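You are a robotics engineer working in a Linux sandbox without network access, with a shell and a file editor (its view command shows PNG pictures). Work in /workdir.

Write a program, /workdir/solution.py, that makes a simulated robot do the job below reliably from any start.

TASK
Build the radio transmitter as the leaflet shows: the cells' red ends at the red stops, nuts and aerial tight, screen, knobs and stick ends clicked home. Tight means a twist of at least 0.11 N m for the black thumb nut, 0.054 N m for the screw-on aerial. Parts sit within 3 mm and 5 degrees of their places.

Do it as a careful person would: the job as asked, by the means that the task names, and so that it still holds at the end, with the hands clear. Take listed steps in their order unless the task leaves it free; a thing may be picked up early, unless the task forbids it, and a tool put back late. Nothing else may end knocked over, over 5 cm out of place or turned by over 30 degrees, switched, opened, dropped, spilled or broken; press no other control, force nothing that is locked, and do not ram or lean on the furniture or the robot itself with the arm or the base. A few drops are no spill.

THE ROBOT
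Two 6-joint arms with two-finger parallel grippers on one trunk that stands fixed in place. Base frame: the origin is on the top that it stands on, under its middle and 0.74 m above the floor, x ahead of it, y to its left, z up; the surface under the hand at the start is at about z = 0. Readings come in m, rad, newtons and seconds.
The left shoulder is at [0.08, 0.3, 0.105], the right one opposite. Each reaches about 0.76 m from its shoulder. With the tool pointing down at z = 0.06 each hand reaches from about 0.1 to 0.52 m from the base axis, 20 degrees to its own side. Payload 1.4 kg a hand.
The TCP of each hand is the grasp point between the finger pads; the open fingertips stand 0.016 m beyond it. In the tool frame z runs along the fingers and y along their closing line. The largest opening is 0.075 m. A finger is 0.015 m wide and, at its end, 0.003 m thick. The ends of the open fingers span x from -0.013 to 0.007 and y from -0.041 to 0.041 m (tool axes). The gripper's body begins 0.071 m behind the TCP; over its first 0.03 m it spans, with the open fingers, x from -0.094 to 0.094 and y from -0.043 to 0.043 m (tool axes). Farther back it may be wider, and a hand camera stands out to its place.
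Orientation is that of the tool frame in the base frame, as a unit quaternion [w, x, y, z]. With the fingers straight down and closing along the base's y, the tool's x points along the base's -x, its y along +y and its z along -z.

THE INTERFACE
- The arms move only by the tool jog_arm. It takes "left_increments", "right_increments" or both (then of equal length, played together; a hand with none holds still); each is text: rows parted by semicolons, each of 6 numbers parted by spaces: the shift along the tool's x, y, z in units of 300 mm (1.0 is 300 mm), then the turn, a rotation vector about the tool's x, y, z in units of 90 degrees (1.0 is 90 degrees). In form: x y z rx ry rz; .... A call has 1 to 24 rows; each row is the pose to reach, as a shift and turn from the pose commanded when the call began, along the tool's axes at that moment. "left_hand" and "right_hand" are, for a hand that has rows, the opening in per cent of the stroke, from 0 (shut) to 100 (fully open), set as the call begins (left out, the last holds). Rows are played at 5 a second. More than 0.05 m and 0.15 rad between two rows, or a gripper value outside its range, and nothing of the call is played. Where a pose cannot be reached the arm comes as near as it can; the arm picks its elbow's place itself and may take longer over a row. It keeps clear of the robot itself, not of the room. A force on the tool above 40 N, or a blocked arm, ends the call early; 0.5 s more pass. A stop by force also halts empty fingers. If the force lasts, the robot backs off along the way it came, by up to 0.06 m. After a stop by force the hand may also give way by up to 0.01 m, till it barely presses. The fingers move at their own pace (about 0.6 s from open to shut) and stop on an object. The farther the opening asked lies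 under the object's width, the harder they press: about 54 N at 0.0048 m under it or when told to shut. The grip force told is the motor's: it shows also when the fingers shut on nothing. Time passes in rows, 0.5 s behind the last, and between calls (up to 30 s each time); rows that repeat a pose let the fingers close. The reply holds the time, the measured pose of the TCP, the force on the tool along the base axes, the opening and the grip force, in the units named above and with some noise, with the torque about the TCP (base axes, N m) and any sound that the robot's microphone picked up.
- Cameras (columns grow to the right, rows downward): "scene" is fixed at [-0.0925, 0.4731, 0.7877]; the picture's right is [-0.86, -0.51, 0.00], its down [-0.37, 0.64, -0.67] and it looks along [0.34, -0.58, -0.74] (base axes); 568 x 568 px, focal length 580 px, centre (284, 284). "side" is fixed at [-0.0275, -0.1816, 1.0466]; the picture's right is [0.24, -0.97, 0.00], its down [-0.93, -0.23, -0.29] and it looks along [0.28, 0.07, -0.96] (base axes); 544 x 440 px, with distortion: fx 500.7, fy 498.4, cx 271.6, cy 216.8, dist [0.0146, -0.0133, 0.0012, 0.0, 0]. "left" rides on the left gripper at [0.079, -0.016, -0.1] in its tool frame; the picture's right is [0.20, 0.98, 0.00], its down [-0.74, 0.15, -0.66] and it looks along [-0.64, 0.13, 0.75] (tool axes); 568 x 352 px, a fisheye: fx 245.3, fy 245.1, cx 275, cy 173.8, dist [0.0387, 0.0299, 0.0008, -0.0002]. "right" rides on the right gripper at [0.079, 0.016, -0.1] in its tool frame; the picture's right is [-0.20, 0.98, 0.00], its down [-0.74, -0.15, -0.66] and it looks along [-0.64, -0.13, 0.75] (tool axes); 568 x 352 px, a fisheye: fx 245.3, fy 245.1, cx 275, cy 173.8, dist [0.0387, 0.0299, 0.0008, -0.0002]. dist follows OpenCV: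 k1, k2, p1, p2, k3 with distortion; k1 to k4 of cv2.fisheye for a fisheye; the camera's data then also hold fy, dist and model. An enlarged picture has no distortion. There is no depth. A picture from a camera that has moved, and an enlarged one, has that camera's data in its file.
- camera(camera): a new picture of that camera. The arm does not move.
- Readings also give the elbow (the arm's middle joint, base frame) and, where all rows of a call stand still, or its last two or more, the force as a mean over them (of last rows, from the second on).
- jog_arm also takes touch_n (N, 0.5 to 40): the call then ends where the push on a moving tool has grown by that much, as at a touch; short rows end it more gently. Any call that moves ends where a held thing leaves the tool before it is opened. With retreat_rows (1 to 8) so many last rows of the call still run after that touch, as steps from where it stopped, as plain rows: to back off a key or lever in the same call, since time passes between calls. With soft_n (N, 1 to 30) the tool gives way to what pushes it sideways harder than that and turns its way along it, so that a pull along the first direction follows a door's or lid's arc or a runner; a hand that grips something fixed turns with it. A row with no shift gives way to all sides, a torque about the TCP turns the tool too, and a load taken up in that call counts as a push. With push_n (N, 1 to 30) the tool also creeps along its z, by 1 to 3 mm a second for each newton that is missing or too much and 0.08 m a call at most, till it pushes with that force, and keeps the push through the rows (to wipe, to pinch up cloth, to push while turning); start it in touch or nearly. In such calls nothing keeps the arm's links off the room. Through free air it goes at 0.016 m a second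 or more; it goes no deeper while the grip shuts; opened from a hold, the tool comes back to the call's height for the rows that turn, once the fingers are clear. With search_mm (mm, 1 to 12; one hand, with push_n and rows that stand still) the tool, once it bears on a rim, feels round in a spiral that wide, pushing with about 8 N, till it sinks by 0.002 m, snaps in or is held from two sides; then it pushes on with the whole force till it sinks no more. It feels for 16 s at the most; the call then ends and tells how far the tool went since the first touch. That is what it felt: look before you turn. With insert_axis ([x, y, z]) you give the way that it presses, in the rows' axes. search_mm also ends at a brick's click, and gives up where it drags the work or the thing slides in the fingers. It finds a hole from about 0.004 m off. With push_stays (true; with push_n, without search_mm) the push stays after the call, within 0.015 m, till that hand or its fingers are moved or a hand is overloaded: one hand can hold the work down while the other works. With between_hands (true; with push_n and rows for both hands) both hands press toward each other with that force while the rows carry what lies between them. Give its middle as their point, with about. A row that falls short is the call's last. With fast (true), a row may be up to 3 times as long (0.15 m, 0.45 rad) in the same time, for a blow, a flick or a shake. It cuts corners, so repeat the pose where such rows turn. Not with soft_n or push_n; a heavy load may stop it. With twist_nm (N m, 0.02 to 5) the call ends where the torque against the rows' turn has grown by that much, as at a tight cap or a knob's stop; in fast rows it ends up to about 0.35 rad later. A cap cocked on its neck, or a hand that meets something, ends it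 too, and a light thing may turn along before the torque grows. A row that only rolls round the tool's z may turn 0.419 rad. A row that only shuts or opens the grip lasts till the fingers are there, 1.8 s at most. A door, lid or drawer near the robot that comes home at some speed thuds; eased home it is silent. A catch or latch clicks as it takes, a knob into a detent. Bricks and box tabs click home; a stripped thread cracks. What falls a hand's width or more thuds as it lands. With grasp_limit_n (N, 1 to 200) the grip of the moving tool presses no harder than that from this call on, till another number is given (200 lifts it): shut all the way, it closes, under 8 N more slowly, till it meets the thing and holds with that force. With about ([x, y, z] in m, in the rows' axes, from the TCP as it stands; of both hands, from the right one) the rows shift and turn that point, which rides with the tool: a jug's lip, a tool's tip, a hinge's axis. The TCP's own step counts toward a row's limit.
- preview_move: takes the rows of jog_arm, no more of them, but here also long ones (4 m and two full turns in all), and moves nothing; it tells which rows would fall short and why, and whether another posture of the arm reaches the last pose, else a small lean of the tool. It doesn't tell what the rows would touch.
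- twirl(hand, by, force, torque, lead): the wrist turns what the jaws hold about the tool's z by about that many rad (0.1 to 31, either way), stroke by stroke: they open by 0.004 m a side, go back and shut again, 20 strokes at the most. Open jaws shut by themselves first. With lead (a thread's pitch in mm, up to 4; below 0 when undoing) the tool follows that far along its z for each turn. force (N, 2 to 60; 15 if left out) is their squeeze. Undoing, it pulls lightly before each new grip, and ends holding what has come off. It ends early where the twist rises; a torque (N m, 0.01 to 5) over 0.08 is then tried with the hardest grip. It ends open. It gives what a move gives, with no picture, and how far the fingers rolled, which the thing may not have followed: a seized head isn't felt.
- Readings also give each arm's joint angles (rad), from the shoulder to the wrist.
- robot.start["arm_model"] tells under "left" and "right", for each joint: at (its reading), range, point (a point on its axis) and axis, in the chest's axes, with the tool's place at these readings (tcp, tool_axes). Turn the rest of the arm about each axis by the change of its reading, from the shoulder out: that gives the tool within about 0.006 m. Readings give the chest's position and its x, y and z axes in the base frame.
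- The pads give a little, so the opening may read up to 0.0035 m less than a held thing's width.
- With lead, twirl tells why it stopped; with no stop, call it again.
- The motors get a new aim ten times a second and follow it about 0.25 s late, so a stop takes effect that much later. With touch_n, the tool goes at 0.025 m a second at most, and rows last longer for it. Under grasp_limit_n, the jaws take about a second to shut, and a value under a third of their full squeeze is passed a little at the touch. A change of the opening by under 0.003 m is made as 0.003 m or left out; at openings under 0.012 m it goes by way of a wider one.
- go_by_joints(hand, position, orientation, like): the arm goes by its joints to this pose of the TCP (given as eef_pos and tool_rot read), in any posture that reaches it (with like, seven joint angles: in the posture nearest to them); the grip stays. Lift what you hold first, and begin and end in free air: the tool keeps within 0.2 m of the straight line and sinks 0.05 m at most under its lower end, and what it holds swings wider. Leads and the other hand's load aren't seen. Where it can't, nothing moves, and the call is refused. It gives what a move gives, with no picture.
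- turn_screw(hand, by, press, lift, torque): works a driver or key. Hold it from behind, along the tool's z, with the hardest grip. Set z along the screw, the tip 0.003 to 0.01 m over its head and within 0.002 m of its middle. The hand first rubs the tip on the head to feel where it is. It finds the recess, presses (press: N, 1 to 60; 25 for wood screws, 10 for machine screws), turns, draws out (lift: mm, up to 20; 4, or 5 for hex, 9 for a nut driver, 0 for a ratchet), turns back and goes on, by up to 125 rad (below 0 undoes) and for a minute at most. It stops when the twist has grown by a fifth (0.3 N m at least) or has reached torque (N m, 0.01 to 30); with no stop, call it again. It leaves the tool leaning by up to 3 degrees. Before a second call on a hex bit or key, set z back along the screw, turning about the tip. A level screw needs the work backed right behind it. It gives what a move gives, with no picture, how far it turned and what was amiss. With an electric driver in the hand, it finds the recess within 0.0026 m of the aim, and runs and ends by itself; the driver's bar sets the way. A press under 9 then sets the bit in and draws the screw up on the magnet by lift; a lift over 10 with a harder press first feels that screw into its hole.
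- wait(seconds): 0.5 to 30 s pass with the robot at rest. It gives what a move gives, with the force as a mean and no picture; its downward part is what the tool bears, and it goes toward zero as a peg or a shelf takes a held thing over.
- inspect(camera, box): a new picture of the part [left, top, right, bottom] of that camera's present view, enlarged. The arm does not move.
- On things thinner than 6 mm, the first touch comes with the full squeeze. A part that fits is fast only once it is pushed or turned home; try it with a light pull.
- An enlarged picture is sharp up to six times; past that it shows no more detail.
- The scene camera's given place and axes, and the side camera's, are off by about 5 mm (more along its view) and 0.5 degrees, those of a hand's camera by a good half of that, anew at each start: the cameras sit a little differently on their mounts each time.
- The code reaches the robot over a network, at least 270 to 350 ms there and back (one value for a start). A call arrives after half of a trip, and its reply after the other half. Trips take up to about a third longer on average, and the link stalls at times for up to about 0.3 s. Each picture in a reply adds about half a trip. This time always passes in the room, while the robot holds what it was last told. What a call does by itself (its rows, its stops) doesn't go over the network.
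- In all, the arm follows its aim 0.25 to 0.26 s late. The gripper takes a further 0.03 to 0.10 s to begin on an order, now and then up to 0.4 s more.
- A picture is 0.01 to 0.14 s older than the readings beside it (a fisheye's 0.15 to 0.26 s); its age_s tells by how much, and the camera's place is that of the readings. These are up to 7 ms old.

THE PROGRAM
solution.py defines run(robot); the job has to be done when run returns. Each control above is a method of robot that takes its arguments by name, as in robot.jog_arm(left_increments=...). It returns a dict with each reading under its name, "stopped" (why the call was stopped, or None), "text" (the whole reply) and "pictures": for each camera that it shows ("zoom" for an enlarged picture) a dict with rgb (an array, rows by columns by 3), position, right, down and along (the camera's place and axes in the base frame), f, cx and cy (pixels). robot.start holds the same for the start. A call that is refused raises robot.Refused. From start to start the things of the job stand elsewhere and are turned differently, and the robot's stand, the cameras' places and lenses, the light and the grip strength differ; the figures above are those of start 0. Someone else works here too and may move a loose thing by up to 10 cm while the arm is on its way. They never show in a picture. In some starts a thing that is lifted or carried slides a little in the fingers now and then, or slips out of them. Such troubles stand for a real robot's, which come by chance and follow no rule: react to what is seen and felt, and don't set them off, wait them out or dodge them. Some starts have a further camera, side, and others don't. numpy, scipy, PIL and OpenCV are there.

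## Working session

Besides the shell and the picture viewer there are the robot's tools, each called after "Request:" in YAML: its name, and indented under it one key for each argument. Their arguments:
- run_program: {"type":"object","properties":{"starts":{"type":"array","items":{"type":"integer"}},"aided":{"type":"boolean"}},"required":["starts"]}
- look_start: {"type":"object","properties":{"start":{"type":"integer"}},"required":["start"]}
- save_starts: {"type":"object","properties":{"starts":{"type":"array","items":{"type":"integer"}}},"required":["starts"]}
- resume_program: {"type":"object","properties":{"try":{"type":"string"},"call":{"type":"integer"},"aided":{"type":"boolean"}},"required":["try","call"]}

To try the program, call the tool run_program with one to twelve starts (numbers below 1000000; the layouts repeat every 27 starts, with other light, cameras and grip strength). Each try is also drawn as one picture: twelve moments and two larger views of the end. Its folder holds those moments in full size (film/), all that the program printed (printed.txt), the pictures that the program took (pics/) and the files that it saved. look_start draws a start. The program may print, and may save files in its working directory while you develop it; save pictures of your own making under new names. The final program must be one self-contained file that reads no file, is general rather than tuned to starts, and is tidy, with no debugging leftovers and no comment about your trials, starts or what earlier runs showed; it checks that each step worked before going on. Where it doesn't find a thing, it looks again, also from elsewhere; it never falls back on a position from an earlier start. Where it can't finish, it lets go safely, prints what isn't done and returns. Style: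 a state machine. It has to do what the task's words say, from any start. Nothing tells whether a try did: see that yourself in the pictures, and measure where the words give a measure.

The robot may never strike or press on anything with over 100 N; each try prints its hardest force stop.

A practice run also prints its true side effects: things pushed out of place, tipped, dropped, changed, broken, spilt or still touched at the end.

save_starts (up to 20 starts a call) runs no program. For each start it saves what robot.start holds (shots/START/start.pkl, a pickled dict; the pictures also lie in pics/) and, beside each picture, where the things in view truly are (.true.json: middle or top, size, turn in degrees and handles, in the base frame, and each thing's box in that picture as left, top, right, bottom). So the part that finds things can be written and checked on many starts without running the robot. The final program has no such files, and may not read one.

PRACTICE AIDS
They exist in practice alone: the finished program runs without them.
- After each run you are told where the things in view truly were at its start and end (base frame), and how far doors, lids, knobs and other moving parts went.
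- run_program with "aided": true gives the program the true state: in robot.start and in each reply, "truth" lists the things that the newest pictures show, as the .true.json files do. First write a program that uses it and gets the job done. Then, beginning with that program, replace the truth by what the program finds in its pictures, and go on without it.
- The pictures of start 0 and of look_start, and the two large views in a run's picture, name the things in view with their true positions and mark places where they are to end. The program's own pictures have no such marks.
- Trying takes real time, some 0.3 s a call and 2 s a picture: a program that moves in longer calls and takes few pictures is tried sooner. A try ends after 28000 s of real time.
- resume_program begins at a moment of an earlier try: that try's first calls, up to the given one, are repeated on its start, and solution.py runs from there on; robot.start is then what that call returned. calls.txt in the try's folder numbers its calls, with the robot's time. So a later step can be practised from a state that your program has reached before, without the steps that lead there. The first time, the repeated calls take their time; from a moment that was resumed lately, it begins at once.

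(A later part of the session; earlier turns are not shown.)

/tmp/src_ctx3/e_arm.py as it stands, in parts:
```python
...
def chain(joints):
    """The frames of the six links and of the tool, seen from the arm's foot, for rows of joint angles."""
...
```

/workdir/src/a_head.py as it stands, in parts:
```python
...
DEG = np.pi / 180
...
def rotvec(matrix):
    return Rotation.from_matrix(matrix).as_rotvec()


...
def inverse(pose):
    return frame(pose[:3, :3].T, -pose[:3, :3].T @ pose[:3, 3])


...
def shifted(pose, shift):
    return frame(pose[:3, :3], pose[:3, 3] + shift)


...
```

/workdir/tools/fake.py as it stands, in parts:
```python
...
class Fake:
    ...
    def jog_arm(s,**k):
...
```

```bash
cd /workdir; grep -n "== choose" runs/008_start0/log.txt | head; awk '/== choose/{f=1} f' runs/008_start0/log.txt | cut -c1-260 | head -120
```

```text
93: 117  257.7 == choose board real 336 cpu 36
157: 156  310.0 == choose screen real 404 cpu 39
225: 197  367.5 == choose cell real 483 cpu 42
288: 235  418.6 == choose cell real 553 cpu 45
293: 239  428.0 == choose cell real 564 cpu 46
298: 243  433.4 == choose cell real 573 cpu 48
 117  257.7 == choose board real 336 cpu 36
 117  257.7 plan board [0.46 0.2  0.02] 11 0.0s [('left', -20, 12, 26, 0.12, array([ 0.46,  0.2 , -0.  ])), ('left', -20, 12, 26, 0.2, array([0.15, 0.1 , 0.01]))]
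 117  257.7 == approach board real 336 cpu 36
 118  261.4    travel right 1 q [-0.09 -0.09  1.61  1.39 -0.    0.5 ] left [-1.37 -2.14  3.2  -0.28 -0.28 -0.43]
 119  263.9    jog_arm left {'left_hand': 34.86666666666667} F [0.4, -0.3, 1.0] op 0.026 0.2  left joints allow a turn about the tool's z of: [2.269, -1.92]
 119  263.9    travel left 2 q [-0.25  0.44  1.44  0.95 -0.1  -0.19] left [-1.03  0.48 -6.64  0.38  0.69 -0.05]
 120  263.9  pic 52 locate board True 0.817 moved [ 1.61 -0.84 -0.3  -0.06  0.   -0.49] z -0.3 tilt 0.08
 120  263.9 merit 0.827
 120  263.9 == grasp board real 343 cpu 36
 121  265.8    glide [  0.49  -0.61 -10.  ] left [ 0.57  0.11  1.25 -0.02 -0.21 -0.14]
 122  269.1    jog_arm left {'touch_n': 15} F [0.0, -0.7, 1.5] op 0.026 0.2  left joints allow a turn about the tool's z of: [2.269, -1.92]
 122  269.1    glide [  0.57   0.11 -54.19] left [-1.22  0.23 -0.13 -0.02 -0.   -0.06]
 123  270.1    glide [-1.22  0.23 -1.63] left [-0.62  0.07  0.47 -0.02 -0.01 -0.11]
 124  271.2    glide [-0.62  0.07  0.47] left [-0.62  0.07  0.57 -0.02 -0.01 -0.11]
 125  272.3    glide [-0.62  0.07  0.57] left [-0.27  0.52  0.41  0.16  0.11  0.24]
 126  274.4    jog_arm left {'left_hand': 0.0} F [1.3, -0.1, 1.0] op 0.011 53.9  left joints allow a turn about the tool's z of: [2.269, -1.92]
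 127  276.1    glide [ 0.  0. 25.] left [ 2.61 -0.94  7.8  -0.38 -1.02  0.03]
 128  276.1  pic 53 load board True 0.808 off [ 0.01 -0.11  0.34  0.06  0.09 -0.16] 
 128  276.1 == align board real 355 cpu 36
 129  280.4    travel left 6 q [-1.16 -0.13  2.17  1.16 -0.39 -1.64] left [-0.85  2.12 -4.66  0.52  0.37  0.21]
 130  280.4  pic 54 locate back shell True 0.694 moved [ 1.97 -0.5   0.02 -0.09 -0.1   0.21] z 0.0 tilt 0.13
 130  280.4  pic 54 load board True 0.809 off [ 0.03 -0.16  0.24  0.02  0.14 -0.04] 
 130  280.4 miss [  0.46   1.85 -23.11   0.3    0.06   0.39]
 131  282.4    glide [ 0.49  1.72 -0.  ] left [ 0.5   0.18  1.61 -0.13  0.09  0.18]
 132  284.3    jog_arm left {'touch_n': 15} F [-0.1, -0.1, 0.9] op 0.011 54.5  left joints allow a turn about the tool's z of: [4.014, -0.349]
 132  284.3    glide [  0.5    0.18 -21.5 ] left [ 0.24 -1.42 -1.43  0.09  0.05 -0.2 ]
 133  285.4    glide [ 0.24 -1.42 -1.43] left [-0.12 -0.66  0.9  -0.04 -0.01 -0.21]
 134  286.4    glide [-0.12 -0.66  0.9 ] left [ 0.06 -0.69  0.91 -0.08 -0.01 -0.06]
 135  287.5    glide [ 0.06 -0.69  0.91] left [ 0.07 -0.3   0.72 -0.1  -0.02  0.05]
 136  287.5  pic 55 locate back shell True 0.709 moved [-0.72  0.11 -0.04  0.03 -0.02 -0.06] z -0.0 tilt 0.14
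 136  287.5  pic 55 load board True 0.833 off [ 0.1  -0.13  0.2   0.    0.24 -0.11] 
 136  287.5 miss [-0.57 -0.13  0.55 -0.07 -0.2  -0.1 ]
 137  289.5    glide [-0.64 -0.1   0.54] left [-0.7   0.08  0.44 -0.05 -0.2  -0.17]
 138  290.6    glide [-0.7   0.08  0.44] left [ 0.08  0.57  0.27 -0.12  0.1   0.39]
 139  291.7    glide [0.08 0.57 0.27] left [-0.05  0.75  0.07 -0.05  0.13  0.13]
 140  291.7  pic 56 locate back shell True 0.71 moved [ 0.46 -0.13  0.13  0.03  0.02  0.01] z 0.1 tilt 0.11
 140  291.7  pic 56 load board True 0.822 off [ 0.09 -0.17  0.19  0.05  0.24 -0.08] 
 140  291.7 miss [ 0.34  0.65  0.18 -0.    0.13  0.18]
 141  293.7    glide [0.39 0.64 0.19] left [ 0.31 -0.27 -0.24 -0.21  0.2  -0.23]
 142  294.7    glide [ 0.31 -0.27 -0.24] left [-0.48  0.84 -0.62  0.4   0.12  0.03]
 143  295.8    glide [-0.48  0.84 -0.62] left [-0.12 -0.84 -0.54 -0.01 -0.09 -0.06]
 144  295.8  pic 57 locate back shell True 0.71 moved [-0.28  0.15 -0.04  0.01  0.02 -0.04] z 0.1 tilt 0.09
 144  295.8  pic 57 load board True 0.825 off [ 0.04 -0.14  0.18  0.01  0.16 -0.07] 
 144  295.8 miss [-0.36 -0.72 -0.59 -0.07 -0.04 -0.11]
 145  297.8    glide [-0.38 -0.69 -0.59] left [ 0.11 -0.27  0.08 -0.23  0.01 -0.23]
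 146  299.0    glide [ 0.11 -0.27  0.08] left [ 0.06  1.    0.17  0.13 -0.11  0.15]
 147  300.0    glide [0.06 1.   0.17] left [ 0.22  0.72  0.37  0.11 -0.13  0.25]
 148  300.0  pic 58 locate back shell True 0.71 moved [-0.05 -0.15  0.03  0.02  0.01 -0.04] z 0.1 tilt 0.08
 148  300.0  pic 58 load board True 0.828 off [ 0.08 -0.18  0.13  0.03  0.24 -0.06] 
 148  300.0 miss [ 0.27  0.69  0.4   0.18 -0.19  0.22]
 149  302.0    glide [0.21 0.61 0.38] left [ 0.31 -0.2   0.24  0.01 -0.    0.01]
 150  303.1    glide [ 0.31 -0.2   0.24] left [ 0.45 -0.59  0.06 -0.06 -0.02 -0.07]
 151  304.2    glide [ 0.45 -0.59  0.06] left [ 0.06 -0.61  0.03  0.09  0.04 -0.26]
 151  304.2 == insert board real 395 cpu 38
 152  306.0    jog_arm left {'touch_n': 10} F [0.1, 0.5, 1.7] op 0.011 54.5  left joints allow a turn about the tool's z of: [4.014, -0.349]
 152  306.0    glide [ 0.07 -0.62 -9.97] left [-0.42  0.26 -1.76  0.07  0.14  0.22]
 152  306.0 left [-0.42  0.26 -0.76  0.07  0.14  0.22]
 153  306.0  pic 59 load board True 0.82 off [ 0.05 -0.15  0.27 -0.05  0.22 -0.03] 
 153  306.0 == fasten board real 399 cpu 38
 154  308.1    jog_arm left {'left_hand': 34.86666666666667} F [-0.2, 0.2, 0.7] op 0.026 0.0  left joints allow a turn about the tool's z of: [4.014, -0.349]
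 155  310.0    glide [ 0.  0. 30.] left [ 0.28 -0.37  3.31 -0.3  -0.18 -0.  ]
 155  310.0 == check board real 402 cpu 38
 156  310.0  pic 60 locate back shell True 0.726 moved [ 0.25  0.33 -0.09  0.03  0.01  0.1 ] z 0.0 tilt 0.07
 156  310.0 check board 0.828 [-0.06  0.22  0.8  -0.04 -0.05 -0.27]
 156  310.0 == choose screen real 404 cpu 39
 156  310.0 plan screen [ 0.34 -0.17  0.01] 5 0.0s [('right', 0, 24, 38, 0.06, array([ 0.34, -0.17,  0.  ])), ('right', 0, 24, 38, 0.19, array([0.16, 0.1 , 0.01]))]
 156  310.0 == approach screen real 404 cpu 39
 157  313.9    travel left 3 q [ 0.1  -0.1   1.59  1.41 -0.   -0.5 ] left [ 0.33 -1.16 -1.17 -0.18 -0.07 -0.23]
 158  318.6    jog_arm right {'right_hand': 50.800000000000004} F [-0.8, 1.3, 0.3] op 0.038 0.1  right joints allow a turn about the tool's z of: [3.316, -0.873]
 158  318.6    travel right 2 q [ 0.57  0.16  1.81  1.06 -0.02 -1.06] left [-1.63  3.77 -2.61  0.25  0.52  0.8 ]
 159  318.6  pic 61 locate screen True 0.811 moved [ 0.72  0.36 -0.46  0.11  0.    0.13] z 0.7 tilt 0.10
 159  318.6 merit 0.847
 159  318.6 == grasp screen real 412 cpu 39
 160  320.6    glide [ -0.68   3.62 -10.  ] left [ 0.39 -0.44  0.71  0.22  0.04 -0.34]
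 161  323.3    jog_arm right {'touch_n': 15} F [-0.1, -0.3, 0.7] op 0.038 0.0  right joints allow a turn about the tool's z of: [3.316, -0.873]
 161  323.3    glide [  0.39  -0.44 -40.86] left [-0.64 -0.49 -1.05 -0.02  0.1  -0.16]
 162  324.3    glide [-0.64 -0.49 -2.55] left [ 0.95 -1.01  0.06 -0.    0.12 -0.33]
 163  325.4    glide [ 0.95 -1.01  0.06] left [ 0.88  1.53  2.35 -0.02 -0.56  0.22]
 164  326.5    glide [0.88 1.53 2.35] left [-0.19  1.03  1.35 -0.1  -0.31  0.17]
 165  328.6    jog_arm right {'right_hand': 0.0} F [0.5, -0.1, 0.2] op 0.023 53.6  right joints allow a turn about the tool's z of: [3.316, -0.873]
 166  330.2    glide [ 0.  0. 25.] left [ 0.8   0.98  2.19  0.4  -0.39  0.01]
 167  330.2  pic 62 load screen True 0.792 off [ 1.94  0.71 -0.24  0.02  0.27  0.06] SLID
 167  330.2 == align screen real 425 cpu 40
 168  335.1    travel right 6 q [ 1.28  0.65  1.16  1.22 -0.02  0.84] left [-2.07 -0.31  0.21  0.14  0.39 -0.15]
 169  335.1  pic 63 locate back shell True 0.735 moved [-2.5   1.33  0.02 -0.04 -0.02 -0.27] z 0.0 tilt 0.09
 169  335.1  pic 63 load screen True 0.814 off [ 0.17  0.08 -0.14 -0.24  0.12  0.03] 
 169  335.1 guide 0.81 172 [ 0.19  0.21  0.22  0.07 -0.06 -0.01]
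 169  335.1 miss [ -4.32   1.41 -17.7   -0.     0.07  -0.39]
 170  337.1    glide [-4.3  1.4 -0. ] left [-2.38  0.03 -0.07 -0.09  0.    0.28]
 171  338.9    jog_arm right {'touch_n': 15} F [0.2, 0.8, 1.6] op 0.023 54.0  right joints allow a turn about the tool's z of: [1.047, -2.967]
 171  338.9    glide [ -2.38   0.03 -17.77] left [ 1.71 -0.24 -2.19 -0.08  0.07  0.28]
 172  339.9    glide [ 1.71 -0.24 -2.19] left [ 1.59 -0.22 -1.71 -0.08  0.03 -0.15]
 173  341.0    glide [ 1.59 -0.22 -1.71] left [ 0.15 -1.1  -1.11 -0.33  0.08 -0.17]
 174  342.1    glide [ 0.15 -1.1  -1.11] left [ 0.42  0.19  1.66  0.17 -0.05 -0.14]
 175  342.1  pic 64 locate back shell True 0.706 moved [ 0.93 -0.7  -0.14 -0.    0.02 -0.16] z -0.1 tilt 0.07
 175  342.1  pic 64 load screen True 0.822 off [ 0.18  0.1  -0.19 -0.29  0.12  0.03] 
 175  342.1 miss [ 1.47 -0.41  1.36  0.1  -0.07 -0.31]
 176  344.1    glide [ 1.44 -0.46  1.36] left [-0.63  0.04  1.06  0.07  0.03  0.02]
 177  345.1    glide [-0.63  0.04  1.06] left [-0.22  0.02  0.75  0.09 -0.07 -0.  ]
 178  346.2    glide [-0.22  0.02  0.75] left [-0.14  0.2   0.64  0.09 -0.07  0.03]
 179  346.2  pic 65 locate back shell True 0.726 moved [-0.22  0.18  0.18  0.03  0.01 -0.01] z 0.1 tilt 0.06
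 179  346.2  pic 65 load screen True 0.834 off [ 0.19  0.11 -0.18 -0.32  0.2   0.04] 
 179  346.2 miss [-0.29  0.41  0.87  0.13 -0.15  0.03]
 180  348.3    glide [-0.35  0.36  0.87] left [-0.45 -0.62 -1.14 -0.02  0.05 -0.12]
 181  349.4    glide [-0.45 -0.62 -1.14] left [-0.18  0.89  1.41  0.31  0.14 -0.02]
 182  350.5    glide [-0.18  0.89  1.41] left [ 0.66  0.53 -0.03  0.13 -0.14 -0.09]
 183  350.5  pic 66 locate back shell True 0.723 moved [-0.76  0.23  0.05  0.    0.02  0.14] z 0.1 tilt 0.04
 183  350.5  pic 66 load screen True 0.826 off [ 0.18  0.12 -0.19 -0.33  0.18  0.04] 
 183  350.5 miss [-0.1   0.77  0.06  0.12 -0.11  0.05]
 184  352.4    glide [-0.14  0.73  0.06] left [-0.58  0.09  1.1  -0.15  0.07  0.13]
 185  353.5    glide [-0.58  0.09  1.1 ] left [ 0.18  0.18  0.6  -0.14  0.08  0.12]
 186  354.5    glide [0.18 0.18 0.6 ] left [-0.01 -1.2  -3.52 -0.25  0.06  0.09]
 187  354.5  pic 67 locate back shell True 0.708 moved [ 0.02 -0.2  -0.09 -0.06  0.04 -0.01] z 0.0 tilt 0.05
 187  354.5  pic 67 load screen True 0.823 off [ 0.14  0.09 -0.17 -0.28  0.11  0.01] 
 187  354.5 miss [-0.03 -1.46 -3.62 -0.3   0.18  0.05]
 188  356.5    glide [ 0.04 -1.34 -3.62] left [ 0.57 -0.52 -0.95 -0.28  0.06  0.04]
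 189  357.6    glide [ 0.57 -0.52 -0.95] left [ 0.76  0.91  0.17  0.31 -0.04  0.01]
 190  358.6    glide [0.76 0.91 0.17] left [ 0.33  0.61  0.02  0.2  -0.07  0.01]
 190  358.6 == insert screen real 465 cpu 41
 191  360.5    jog_arm right {'touch_n': 10} F [0.5, 3.1, 3.4] op 0.023 54.2  right joints allow a turn about the tool's z of: [1.222, -2.967]
```

View /workdir/runs/008_start0/film.png

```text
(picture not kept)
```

```bash
cd /workdir; sed -n '212,305p' runs/008_start0/log.txt | grep -v "  glide" | sed 's/\(left\|right\) joints allow a turn about the tool.s z of: \[[-0-9., ]*\]//' | cut -c1-330; grep STOP runs/008_start0/log.txt | cut -c1-400;  for s in 8 13 14; do echo; grep -B4 REFUSED runs/008_start$s/log.txt | cut -c1-300; done
```

```text
 191  360.5    jog_arm right {'touch_n': 10} F [0.5, 3.1, 3.4] op 0.023 54.2  
 191  360.5 left [ 0.16 -1.22 -2.36 -0.23 -0.18 -0.09]
 192  360.5  pic 68 load screen True 0.827 off [ 0.19  0.06 -0.12 -0.26  0.24  0.01] 
 192  360.5 == fasten screen real 470 cpu 41
 193  364.0    jog_arm right {'push_n': 25} F [1.3, 0.1, 18.4] op 0.023 53.5   | heard: snap
 193  364.0 left [ 1.55 -1.21  1.64 -1.3  -0.66 -0.3 ]
 194  364.0  pic 69 load screen True 0.832 off [ 0.22  0.05 -0.14 -0.24  0.26  0.01] 
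 195  365.7    jog_arm right {'right_hand': 50.800000000000004} F [1.3, 0.4, 1.1] op 0.038 0.0 STOP  | stops so far: 1, the hardest at 40 N | stopped in row 1 (right hand): the force on the tool passed its limit at 40 N (the readings are from after the stop); the commanded pose is now the measured one
 196  367.5 == check screen real 481 cpu 42
 197  367.5  pic 70 locate back shell True 0.664 moved [-0.5  -0.75 -0.28 -0.02  0.06  0.19] z -0.3 tilt 0.09
 197  367.5 check screen 0.823 [-0.75 -1.2   0.67  0.13  0.01 -0.28]
 197  367.5 == choose cell real 483 cpu 42
 197  367.5 plan cell [ 0.29 -0.18  0.01] 7 0.0s [('right', 70, 18, 32, 0.31, array([ 0.29, -0.18,  0.01])), ('right', 70, 18, 32, 0.71, array([0.17, 0.14, 0.02]))]
 197  367.5 == approach cell real 483 cpu 42
 198  372.0    jog_arm right {'right_hand': 42.66666666666667} F [0.8, 0.9, 0.7] op 0.032 0.1   | stops so far: 1, the hardest at 40 N
 198  372.0    travel right 4 q [ 0.46 -0.18  2.09  0.95 -0.32 -0.97] left [ 1.76 -1.16 -3.96  0.35  0.18  0.06]
 199  372.0  pic 71 locate cell True 0.801 moved [ 1.52  0.23 -1.7   1.08  1.21 -0.75] z 12.4 tilt 90.66
 199  372.0 merit 0.8
 199  372.0 == grasp cell real 488 cpu 42
 201  377.2    jog_arm right {'touch_n': 15} F [0.5, -0.2, 1.0] op 0.032 0.1   | stops so far: 1, the hardest at 40 N
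 205  382.5    jog_arm right {'right_hand': 0.0} F [0.4, -1.2, 0.1] op 0.017 53.9   | stops so far: 1, the hardest at 40 N
 207  384.2  pic 72 load cell True 0.753 off [-0.77 -0.19 -0.15  0.03  0.57 -0.01] 
 207  384.2 == align cell real 500 cpu 42
 208  388.9    travel right 6 q [1.38 0.59 1.24 0.97 0.25 0.9 ] left [-0.46 -0.12 -2.86 -0.06  0.35 -0.3 ]
 209  388.9  pic 73 locate back shell True 0.755 moved [ 1.67  0.67  0.45  0.03 -0.05 -0.25] z 0.2 tilt 0.04
 209  388.9  pic 73 load cell True 0.717 off [-0.39 -0.15 -0.54  0.24  0.7   0.12] 
 209  388.9 miss [  1.08   0.84 -20.54   0.17   0.24  -0.25]
 211  392.7    jog_arm right {'touch_n': 15} F [0.5, 1.0, 0.2] op 0.017 54.1   | stops so far: 1, the hardest at 40 N
 215  395.9  pic 74 locate back shell True 0.71 moved [-0.37  0.14  0.08 -0.01 -0.05  0.13] z 0.3 tilt 0.06
 215  395.9  pic 74 load cell True 0.723 off [-0.4  -0.16 -0.47  0.21  0.7   0.13] 
 215  395.9 miss [-0.29  1.05  1.57  0.35 -0.02  0.15]
 219  400.0  pic 75 locate back shell True 0.706 moved [ 0.04 -0.    0.09  0.06  0.    0.03] z 0.4 tilt 0.04
 219  400.0  pic 75 load cell True 0.712 off [-0.37 -0.15 -0.46  0.23  0.67  0.12] 
 219  400.0 miss [-0.1  -0.59  0.82 -0.13 -0.01  0.05]
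 223  404.1  pic 76 locate back shell True 0.696 moved [-0.14 -0.06 -0.3  -0.04  0.08 -0.04] z 0.1 tilt 0.05
 223  404.1  pic 76 load cell True 0.725 off [-0.35 -0.19 -0.45  0.23  0.7   0.08] 
 223  404.1 miss [ 0.01 -0.15 -1.57 -0.03  0.09 -0.13]
 227  408.3  pic 77 locate back shell True 0.723 moved [ 0.03  0.04  0.11  0.02 -0.01  0.03] z 0.2 tilt 0.03
 227  408.3  pic 77 load cell True 0.734 off [-0.36 -0.15 -0.49  0.22  0.66  0.1 ] 
 227  408.3 miss [ 0.53  0.46  2.53 -0.   -0.03 -0.14]
 230  412.6 == insert cell real 541 cpu 44
 231  414.6    jog_arm right {'touch_n': 10} F [0.3, 0.7, -0.5] op 0.017 54.5   | stops so far: 1, the hardest at 40 N
 231  414.6 left [-0.03  0.25  1.02 -0.17  0.07 -0.12]
 232  414.6  pic 78 load cell True 0.695 off [ 0.14 -0.04 -1.11  0.13  0.81  0.15] 
 232  414.6 == fasten cell real 546 cpu 44
 233  416.7    jog_arm right {'right_hand': 42.66666666666667} F [-0.4, 0.9, 2.1] op 0.028 0.0   | stops so far: 1, the hardest at 40 N
 234  418.6 == check cell real 551 cpu 44
 235  418.6  pic 79 locate back shell True 0.743 moved [-2.31  0.97  0.05 -0.01  0.02 -2.4 ] z 0.2 tilt 0.06
 235  418.6 check cell 0.884 [ 1.   -0.41  0.88 -1.48  0.12 -0.  ]
 235  418.6 == choose cell real 553 cpu 45
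 235  418.6 plan cell [ 0.14 -0.28  0.01] 4 1.4s None
 236  426.0    travel right 3 q [-0.85 -0.3   2.3   1.2  -0.46  0.73] left [ 3.89 -1.96  0.45 -0.37 -0.94 -0.93]
 238  428.0    travel right 1 q [-0.86 -0.31  2.3   1.17 -0.48  0.75] left [-1.03  0.68 -0.12 -0.03  0.51  0.81]
 239  428.0 sweep [80, 81] wall -0.626
 239  428.0 == choose cell real 564 cpu 46
 239  428.0 plan cell [ 0.14 -0.28  0.01] 4 1.3s None
 240  431.4    travel right 1 q [-0.86 -0.31  2.3   1.18 -0.47  0.75] left [-0.51  0.4  -0.08 -0.01  0.39  0.61]
 242  433.4    travel right 1 q [-0.86 -0.31  2.3   1.18 -0.47  0.75] left [ 0.01 -0.22  0.32 -0.31 -0.07  0.38]
 243  433.4 sweep [82, 83] wall -0.626
 243  433.4 == choose cell real 573 cpu 48
 243  433.4 plan cell [ 0.14 -0.28  0.01] 4 1.4s None
 243  433.4 end real 574 cpu 50
 195  365.7    jog_arm right {'right_hand': 50.800000000000004} F [1.3, 0.4, 1.1] op 0.038 0.0 STOP right joints allow a turn about the tool's z of: [1.222, -2.967] | stops so far: 1, the hardest at 40 N | stopped in row 1 (right hand): the force on the tool passed its limit at 40 N (the readings are from after the stop); the commanded pose is now the measured one

  43   89.9    travel right 2 q [ 0.78  0.58  1.13  1.31 -0.66  1.37] left [-0.07 -0.19  1.9   0.36 -0.25 -0.41]
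  44   89.9  pic 17 locate face shell True 0.848 moved [-1.68 -0.27  0.14  0.05 -0.07  0.06] z 0.1 tilt 0.08
  46   98.8    travel right 2 q [ 1.31  0.57  1.3   1.2   0.56 -1.87] left [ 0.32  0.26  0.52  0.07 -0.1  -0.01]
  47   98.8  pic 18 locate face shell True 0.882 moved [-1.07 -1.27  0.12 -0.01  0.03  0.  ] z 0.1 tilt 0.03
  49  105.3 REFUSED jog_arm row 1 steps farther than a row can; nothing moved

  35   72.3    travel right 1 q [0.71 0.33 1.16 0.96 0.14 1.49] left [ 4.5   2.01  2.26  0.55 -0.2  -0.5 ]
  36   72.3  pic 14 locate face shell True 0.938 moved [ 1.97 -0.65  0.   -0.01  0.01 -0.07] z 0.0 tilt 0.01
  37   76.1    travel right 1 q [-0.35 -0.42  1.89  1.33 -0.57  1.22] left [-3.74 -0.93  1.67  0.25 -0.03 -0.  ]
  38   76.1  pic 15 locate back shell True 0.803 moved [-2.28 -1.51 -0.05  0.3  -0.04  0.  ] z -0.0 tilt 0.31
  40   83.0 REFUSED jog_arm row 1 steps farther than a row can; nothing moved

   9   12.5    travel left 1 q [-0.53  0.35  1.2   1.38  0.43 -1.29] left [ 1.56 -2.62  0.02 -0.46  0.37 -0.18]
  10   12.5  pic 3 locate back shell True 0.745 moved [ 6.23 -6.07  1.57 -0.15  0.3   3.11] z -0.5 tilt 0.33
  12   20.3    travel left 1 q [-0.61 -0.06  1.51  1.41 -0.4   1.71] left [-0.8   1.11  0.15  0.06  0.07 -0.  ]
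  13   20.3  pic 4 locate face shell True 0.893 moved [ 4.61 -2.15  0.73 -0.33 -0.14  1.16] z 0.3 tilt 0.31
  15   27.1 REFUSED jog_arm row 1 steps farther than a row can; nothing moved
```

```bash
cd /workdir; cat src/e_arm.py
```

```text
# ---------------------------------------------------------------- the arms and how far their readings are off

SHOULDER, UPPER_ARM, FOREARM, WRIST, TOOL = 0.02, 0.264, (-0.06, 0, 0.245), 0.074, (0.044, 0, 0.1664)
LINKS = ((2, (0, 0, 0)), (1, (SHOULDER, 0, 0)), (1, (0, 0, UPPER_ARM)), (1, FOREARM), (0, (0, 0, WRIST)), (2, (0, 0, 0)))
LIMITS = np.array([[-2.58, 2.58], [-1.536, 2.059], [0.035, 3.054], [-1.536, 1.536], [-1.536, 1.536], [-2.059, 2.059]])
MASSES = ((1, 1.47, (0, 0, 0.13)), (2, 1.0, (-0.05, 0, 0.12)), (3, 0.47, (0, 0, 0.05)), (4, 0.4, (0, 0, 0.02)),
          (5, 0.7, (0.01, 0, 0.07)))
PLAY = 0.1 * DEG


def chain(joints):
    """The frames of the six links and of the tool, seen from the arm's foot, for rows of joint angles."""
    joints = np.atleast_2d(joints)
    frames = np.tile(np.eye(4), (7, len(joints), 1, 1))
    for number, (axis, offset) in enumerate(LINKS):
        first, second, step = (axis + 1) % 3, (axis + 2) % 3, frames[number]
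        step[:, first, first] = step[:, second, second] = np.cos(joints[:, number])
        step[:, second, first] = np.sin(joints[:, number])
        step[:, first, second] = -step[:, second, first]
        step[:, :3, 3] = offset
        if number:
            frames[number] = frames[number - 1] @ step
    frames[6] = frames[5] @ frame(None, TOOL)
    return frames


def joint_axes(frames):
    return np.array([frames[number, :, :3, axis] for number, (axis, _) in enumerate(LINKS)])


def weight_torques(frames):
    torques = np.zeros(frames.shape[1:2] + (6,))
    axes = joint_axes(frames)
    for link, mass, centre in MASSES:
        lever = frames[link, :, :3, :3] @ centre + frames[link, :, :3, 3] - frames[:link + 1, :, :3, 3]
        moment = lever[..., 0] * axes[:link + 1, :, 1] - lever[..., 1] * axes[:link + 1, :, 0]
        torques[:, :link + 1] += 9.81 * mass * moment.T
    return torques


def joints_for(poses):
    """The joint angles for tool poses seen from the arm's foot; the arm is stretched where one is too far."""
    x, y, z = np.moveaxis(poses[..., :3, 3] - poses[..., :3, :3] @ TOOL, -1, 0)
    swing = np.arctan2(y, x)
    cos, sin = np.cos(swing)[..., None], np.sin(swing)[..., None]
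    ahead, aside = cos * poses[..., 0, :3] + sin * poses[..., 1, :3], cos * poses[..., 1, :3] - sin * poses[..., 0, :3]
    pitch = np.arctan2(ahead[..., 2], poses[..., 2, 2]) % (2 * np.pi)
    out, up = np.hypot(x, y) - SHOULDER - WRIST * np.sin(pitch), z - WRIST * np.cos(pitch)
    forearm = math.hypot(FOREARM[0], FOREARM[2])
    bend = np.arccos(np.clip((out ** 2 + up ** 2 - UPPER_ARM ** 2 - forearm ** 2) / (2 * UPPER_ARM * forearm), -1, 1))
    shoulder = np.arctan2(out, up) - np.arctan2(forearm * np.sin(bend), UPPER_ARM + forearm * np.cos(bend))
    elbow = bend + math.atan2(-FOREARM[0], FOREARM[2])
    return np.stack([swing, shoulder, elbow, pitch - shoulder - elbow, -np.arcsin(np.clip(aside[..., 2], -1, 1)),
                     np.arctan2(aside[..., 0], aside[..., 1])], -1)


def joint_room(joints):
    """How far, in rad, the arm is from a joint's stop or from being stretched."""
    return np.minimum(np.minimum(joints - LIMITS[:, 0], LIMITS[:, 1] - joints).min(-1), (joints[..., 2] - 0.45) / 2)


class Arm:
    """Turns the motors' readings into true poses and back.

    The errors are the joints' offsets, their sag under weight, the shift and tilt of the arm's foot,
    and the shift and turn of the camera about the fingertips.
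    """

    USUAL = np.r_[np.zeros(6), np.array([0, 0.06, -0.08, 0.55, 0.85, 0.1]) * DEG, 0, 0, -3 * MM, 0, -0.9 * DEG, np.zeros(6)]
    SPREAD = np.r_[np.array([0.6, 0.8, 1.5, 2.5, 2.0, 2.0, 0.01, 0.06, 0.15, 0.3, 0.4, 0.15]) * DEG,
                   np.array([10, 3, 2]) * MM, [0.4 * DEG] * 2, [0.25 * MM] * 3, [0.3 * DEG] * 3]

    def __init__(self, foot, mount):
        self.foot, self.mount, self.errors = np.array(foot), mount, self.USUAL.copy()

    def stand(self):
        return frame(rot([*self.errors[15:17], 0]), self.foot + self.errors[12:15])

    def camera(self):
        """The camera's pose in the tool frame."""
        tips = frame(None, [0, 0, FINGERTIP])
        return nudged(tips, self.errors[17:]) @ inverse(tips) @ self.mount

    def give(self, joints, play=0.0):
        """How far the links stand from where the motors are."""
        give = self.errors[:6] + self.errors[6:12] * weight_torques(chain(joints))
        give[:, 0] += play
        return give

    def links(self, joints, play=0.0):
        return self.stand() @ chain(joints + self.give(joints, play))

    def joints(self, poses, play=0.0):
        """The motors' angles that bring the tool to true poses."""
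        links = joints_for(inverse(self.stand()) @ poses)
        return links - self.give(links - self.give(links), play).reshape(links.shape)

    def rates(self, joints, frames, points):
        """How points that the camera carries along shift and turn with each error."""
        count, tool = len(points), frames[6]
        tips = tool[:, :3, 3] + FINGERTIP * tool[:, :3, 2]
        outer, own = np.tile(np.eye(3)[:, None], (1, count, 1)), tool[:, :3, :3].transpose(2, 0, 1)

        def turning(axes, pivots):
            return np.concatenate([np.cross(axes, points - pivots), axes], 2)

        def shifting(axes):
            return np.concatenate([axes, 0 * axes], 2)

        by_joints = turning(joint_axes(frames), frames[:6, :, :3, 3])
        return np.concatenate([by_joints, by_joints * weight_torques(chain(joints)).T[..., None], shifting(outer),
                               turning(outer[:2], self.foot), shifting(own), turning(own, tips)]).transpose(1, 2, 0)


class Calibration:
    """Finds the arms' errors from sightings of things that stand upright on the table."""

    def __init__(self, arms):
        self.arms, self.sightings, self.spots = arms, {arm: [] for arm in arms}, []
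        self.doubt = np.diag(np.tile(Arm.SPREAD, len(arms)) ** 2)

    def new_spot(self, pose):
        self.spots.append([pose[0, 3], pose[1, 3], heading(pose[:3, 0])])
        return len(self.spots) - 1

    def add(self, arm, joints, play, spot, seen, doubt):
        """Notes a thing's pose and its covariance, both in the camera's frame."""
        self.sightings[arm].append((joints, play, spot, seen, doubt))

    def errors_of(self, arm):
        first = len(Arm.SPREAD) * self.arms.index(arm)
        return np.arange(first, first + len(Arm.SPREAD))

    def doubt_at(self, arm, joints, point):
        """The covariance of a pose at that point, as the arm's camera would report it."""
        rates = arm.rates(joints, arm.links(joints), point[None])[0]
        return rates @ self.doubt[np.ix_(*[self.errors_of(arm)] * 2)] @ rates.T

    def solve(self, rounds=2):
        shared = len(Arm.SPREAD) * len(self.arms)
        for _ in range(rounds):
            prior = np.r_[np.tile(Arm.SPREAD, len(self.arms)) ** -2, np.ones(3 * len(self.spots))]
            normal, pull = np.diag(prior), np.zeros(len(prior))
            for arm in self.arms:
                own = self.errors_of(arm)
                pull[own] = (Arm.USUAL - arm.errors) * prior[own]
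                for spot, rates, weight, miss in self.misses(arm):
                    columns = np.r_[own, shared + 3 * spot + np.arange(3)]
                    rates = np.c_[rates, -np.eye(6)[:, [0, 1, 5]]]
                    weighted = rates.T @ weight / (1 + miss @ weight @ miss / 25)
                    normal[np.ix_(columns, columns)] += weighted @ rates
                    pull[columns] += weighted @ miss
            doubt = np.linalg.inv(normal)
            step, self.doubt = doubt @ pull, doubt[:shared, :shared]
            for arm in self.arms:
                arm.errors = arm.errors + step[self.errors_of(arm)]
            self.spots = list(np.reshape(self.spots, (-1, 3)) + step[shared:].reshape(-1, 3))

    def misses(self, arm):
        if not self.sightings[arm]:
            return []
        joints, play, spots, seen, doubts = map(np.array, zip(*self.sightings[arm]))
        frames = arm.links(joints, play)
        cameras = frames[6] @ arm.camera()
        poses, standing = cameras @ seen, np.array(self.spots)[spots]
        turns = Rotation.from_rotvec(standing[:, 2:] * UP) * Rotation.from_matrix(poses[:, :3, :3]).inv()
        misses = np.c_[standing * [1, 1, 0] - poses[:, :3, 3], turns.as_rotvec()]
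        axes = np.array([both_axes(camera) for camera in cameras])
        weights = np.linalg.inv(axes @ doubts @ axes.transpose(0, 2, 1))
        return zip(spots, arm.rates(joints, frames, poses[:, :3, 3]), weights, misses)
```

```bash
cd /workdir; mkdir -p exp; cat > exp/servo1.py <<'EOF'

import pickle
def run(robot):
    log = []
    feet = dict(left=np.array([.06, .3, .105]), right=np.array([.06, -.3, .105]))
    cmd = {}
    def note(tag, r):
        log.append(dict(tag=tag, cmd={h: q.copy() for h, q in cmd.items()}, r={k: v for k, v in r.items() if k not in ('pictures', 'truth')}))
    def jump(qs):
        for h, q in qs.items():
            p = shifted(chain(q)[6, 0], feet[h]); x, y, z, w = Rotation.from_matrix(p[:3, :3]).as_quat()
            r = robot.go_by_joints(hand=h, position=p[:3, 3].tolist(), orientation=[w, x, y, z]); cmd[h] = np.array(q, float)
        note('jump', r)
    def rows(tag, paths, **k):
        for h, path in paths.items():
            st = inverse(chain(cmd[h])[6, 0]) @ chain(np.array(path))[6]
            n = np.c_[st[:, :3, 3] / .3, rotvec(st[:, :3, :3]) / (np.pi / 2)]
            k[h + '_increments'] = ';'.join(' '.join('%.7f' % x for x in row) for row in n); cmd[h] = np.array(path[-1])
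        note(tag, robot.jog_arm(**k))
    rng = np.random.default_rng(1)
    for Q in (dict(left=[0, .35, 1.25, 1.45, 0, 0], right=[.3, -.15, 1.85, 1.35, .1, .5]),):
        jump(Q)
        for i in range(3): note('wait', robot.wait(seconds=1))
        for sgn, n in ((1, 14), (-1, 26), (1, 14)):
            for i in range(n): rows('ramp', {h: [cmd[h] + sgn * .08 * DEG] for h in cmd})
        for i in range(40):
            d = {h: rng.normal(0, .25 * DEG, 6) for h in cmd}
            rows('rand', {h: [cmd[h] + d[h]] for h in cmd})
            if i % 4 == 0: rows('hold', {h: [cmd[h]] for h in cmd})
            if i % 4 == 2: note('wait', robot.wait(seconds=1))
        for i in range(16):
            d = {h: np.array(Q[h]) + rng.normal(0, 1.2 * DEG, 6) - cmd[h] for h in cmd}
            rows('big', {h: [cmd[h] + d[h] * s for s in (.33, .67, 1)] for h in cmd})
            rows('hold', {h: [cmd[h]] for h in cmd})
    pickle.dump(log, open('servo.pkl', 'wb'))
EOF
cat src/a_head.py <(echo "FINGERTIP=0.016") src/e_arm.py exp/servo1.py > solution.py; python -m py_compile solution.py
```

```text
(no output)
```

Request:
run_program:
  starts: [0,13]
  aided: true

```text
start 0: the program ran to its end; ended at 180 s after 151 calls; force stops 0; side effects: none; picture: runs/009_start0/film.png
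truly, at the start (base frame, m): transmitter back shell middle [0.172, 0.077, 0.026], turned -153.0 degrees; transmitter face shell middle [0.392, 0.077, 0.019], turned 92.0 degrees; main board middle [0.469, 0.205, 0.019], turned 176.0 degrees; radio module middle [0.347, -0.427, 0.023], turned 154.0 degrees; red stick gimbal middle [0.364, -0.088, 0.025], turned 10.0 degrees; toggle unit middle [0.17, -0.354, 0.026], turned 164.0 degrees; green round cell middle [0.152, -0.281, 0.009], turned 106.0 degrees; blue stick gimbal middle [0.249, 0.284, 0.025], turned -97.0 degrees; toggle unit middle [0.464, -0.289, 0.026], turned -157.0 degrees; green round cell middle [0.298, -0.179, 0.013], turned -95.0 degrees; display screen middle [0.35, -0.168, 0.01], turned -84.0 degrees; black thumb nut middle [0.323, -0.307, 0.009], turned -97.0 degrees; silver stick end middle [0.238, -0.37, 0.007], turned 10.0 degrees; yellow knob middle [0.468, -0.126, 0.008], turned 91.0 degrees; black thumb nut middle [0.26, -0.414, 0.009], turned -72.0 degrees; silver stick end middle [0.172, -0.527, 0.007], turned -44.0 degrees
truly, at the end (base frame, m): transmitter back shell middle [0.172, 0.077, 0.026], turned -153.0 degrees; transmitter face shell middle [0.392, 0.077, 0.019], turned 92.0 degrees; main board middle [0.469, 0.205, 0.019], turned 176.0 degrees; radio module middle [0.347, -0.427, 0.023], turned 154.0 degrees; red stick gimbal middle [0.364, -0.088, 0.025], turned 10.0 degrees; toggle unit middle [0.17, -0.354, 0.026], turned 164.0 degrees; green round cell middle [0.152, -0.281, 0.009], turned 106.0 degrees; blue stick gimbal middle [0.249, 0.284, 0.025], turned -97.0 degrees; toggle unit middle [0.464, -0.289, 0.026], turned -157.0 degrees; green round cell middle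 [0.298, -0.179, 0.013], turned -95.0 degrees; display screen middle [0.35, -0.168, 0.01], turned -84.0 degrees; black thumb nut middle [0.323, -0.307, 0.009], turned -97.0 degrees; silver stick end middle [0.238, -0.37, 0.007], turned 10.0 degrees; yellow knob middle [0.468, -0.126, 0.008], turned 91.0 degrees; black thumb nut middle [0.26, -0.414, 0.009], turned -72.0 degrees; silver stick end middle [0.172, -0.527, 0.007], turned -44.0 degrees

start 13: the program ran to its end; ended at 178 s after 151 calls; force stops 0; side effects: none; picture: runs/009_start13/film.png
truly, at the start (base frame, m): transmitter back shell middle [0.202, -0.159, 0.026], turned -160.0 degrees; transmitter face shell middle [0.42, -0.079, 0.019], turned -71.0 degrees; main board middle [0.271, 0.115, 0.019], turned -49.0 degrees; radio module middle [0.381, -0.218, 0.023], turned -161.0 degrees; red stick gimbal middle [0.483, 0.1, 0.025], turned 76.0 degrees; toggle unit middle [0.498, -0.432, 0.026], turned -161.0 degrees; green round cell middle [0.239, -0.315, 0.013], turned 100.0 degrees; blue stick gimbal middle [0.12, -0.009, 0.025], turned -179.0 degrees; toggle unit middle [0.247, -0.579, 0.026], turned -106.0 degrees; green round cell middle [0.332, -0.467, 0.009], turned -143.0 degrees; display screen middle [0.461, -0.232, 0.01], turned 28.0 degrees; black thumb nut middle [0.421, -0.539, 0.009], turned 165.0 degrees; silver stick end middle [0.161, -0.519, 0.007], turned 128.0 degrees; yellow knob middle [0.335, -0.318, 0.008], turned -137.0 degrees; black thumb nut middle [0.262, -0.637, 0.009], turned 175.0 degrees; silver stick end middle [0.077, -0.539, 0.007], turned 157.0 degrees
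truly, at the end (base frame, m): transmitter back shell middle [0.202, -0.159, 0.026], turned -160.0 degrees; transmitter face shell middle [0.42, -0.079, 0.019], turned -71.0 degrees; main board middle [0.271, 0.115, 0.019], turned -49.0 degrees; radio module middle [0.381, -0.218, 0.023], turned -161.0 degrees; red stick gimbal middle [0.483, 0.1, 0.025], turned 76.0 degrees; toggle unit middle [0.498, -0.432, 0.026], turned -161.0 degrees; green round cell middle [0.239, -0.315, 0.013], turned 100.0 degrees; blue stick gimbal middle [0.12, -0.009, 0.025], turned -179.0 degrees; toggle unit middle [0.247, -0.579, 0.026], turned -106.0 degrees; green round cell middle [0.332, -0.467, 0.009], turned -143.0 degrees; display screen middle [0.461, -0.232, 0.01], turned 28.0 degrees; black thumb nut middle [0.421, -0.539, 0.009], turned 165.0 degrees; silver stick end middle [0.161, -0.519, 0.007], turned 128.0 degrees; yellow knob middle [0.335, -0.318, 0.008], turned -137.0 degrees; black thumb nut middle [0.262, -0.637, 0.009], turned 175.0 degrees; silver stick end middle [0.077, -0.539, 0.007], turned 157.0 degrees
```

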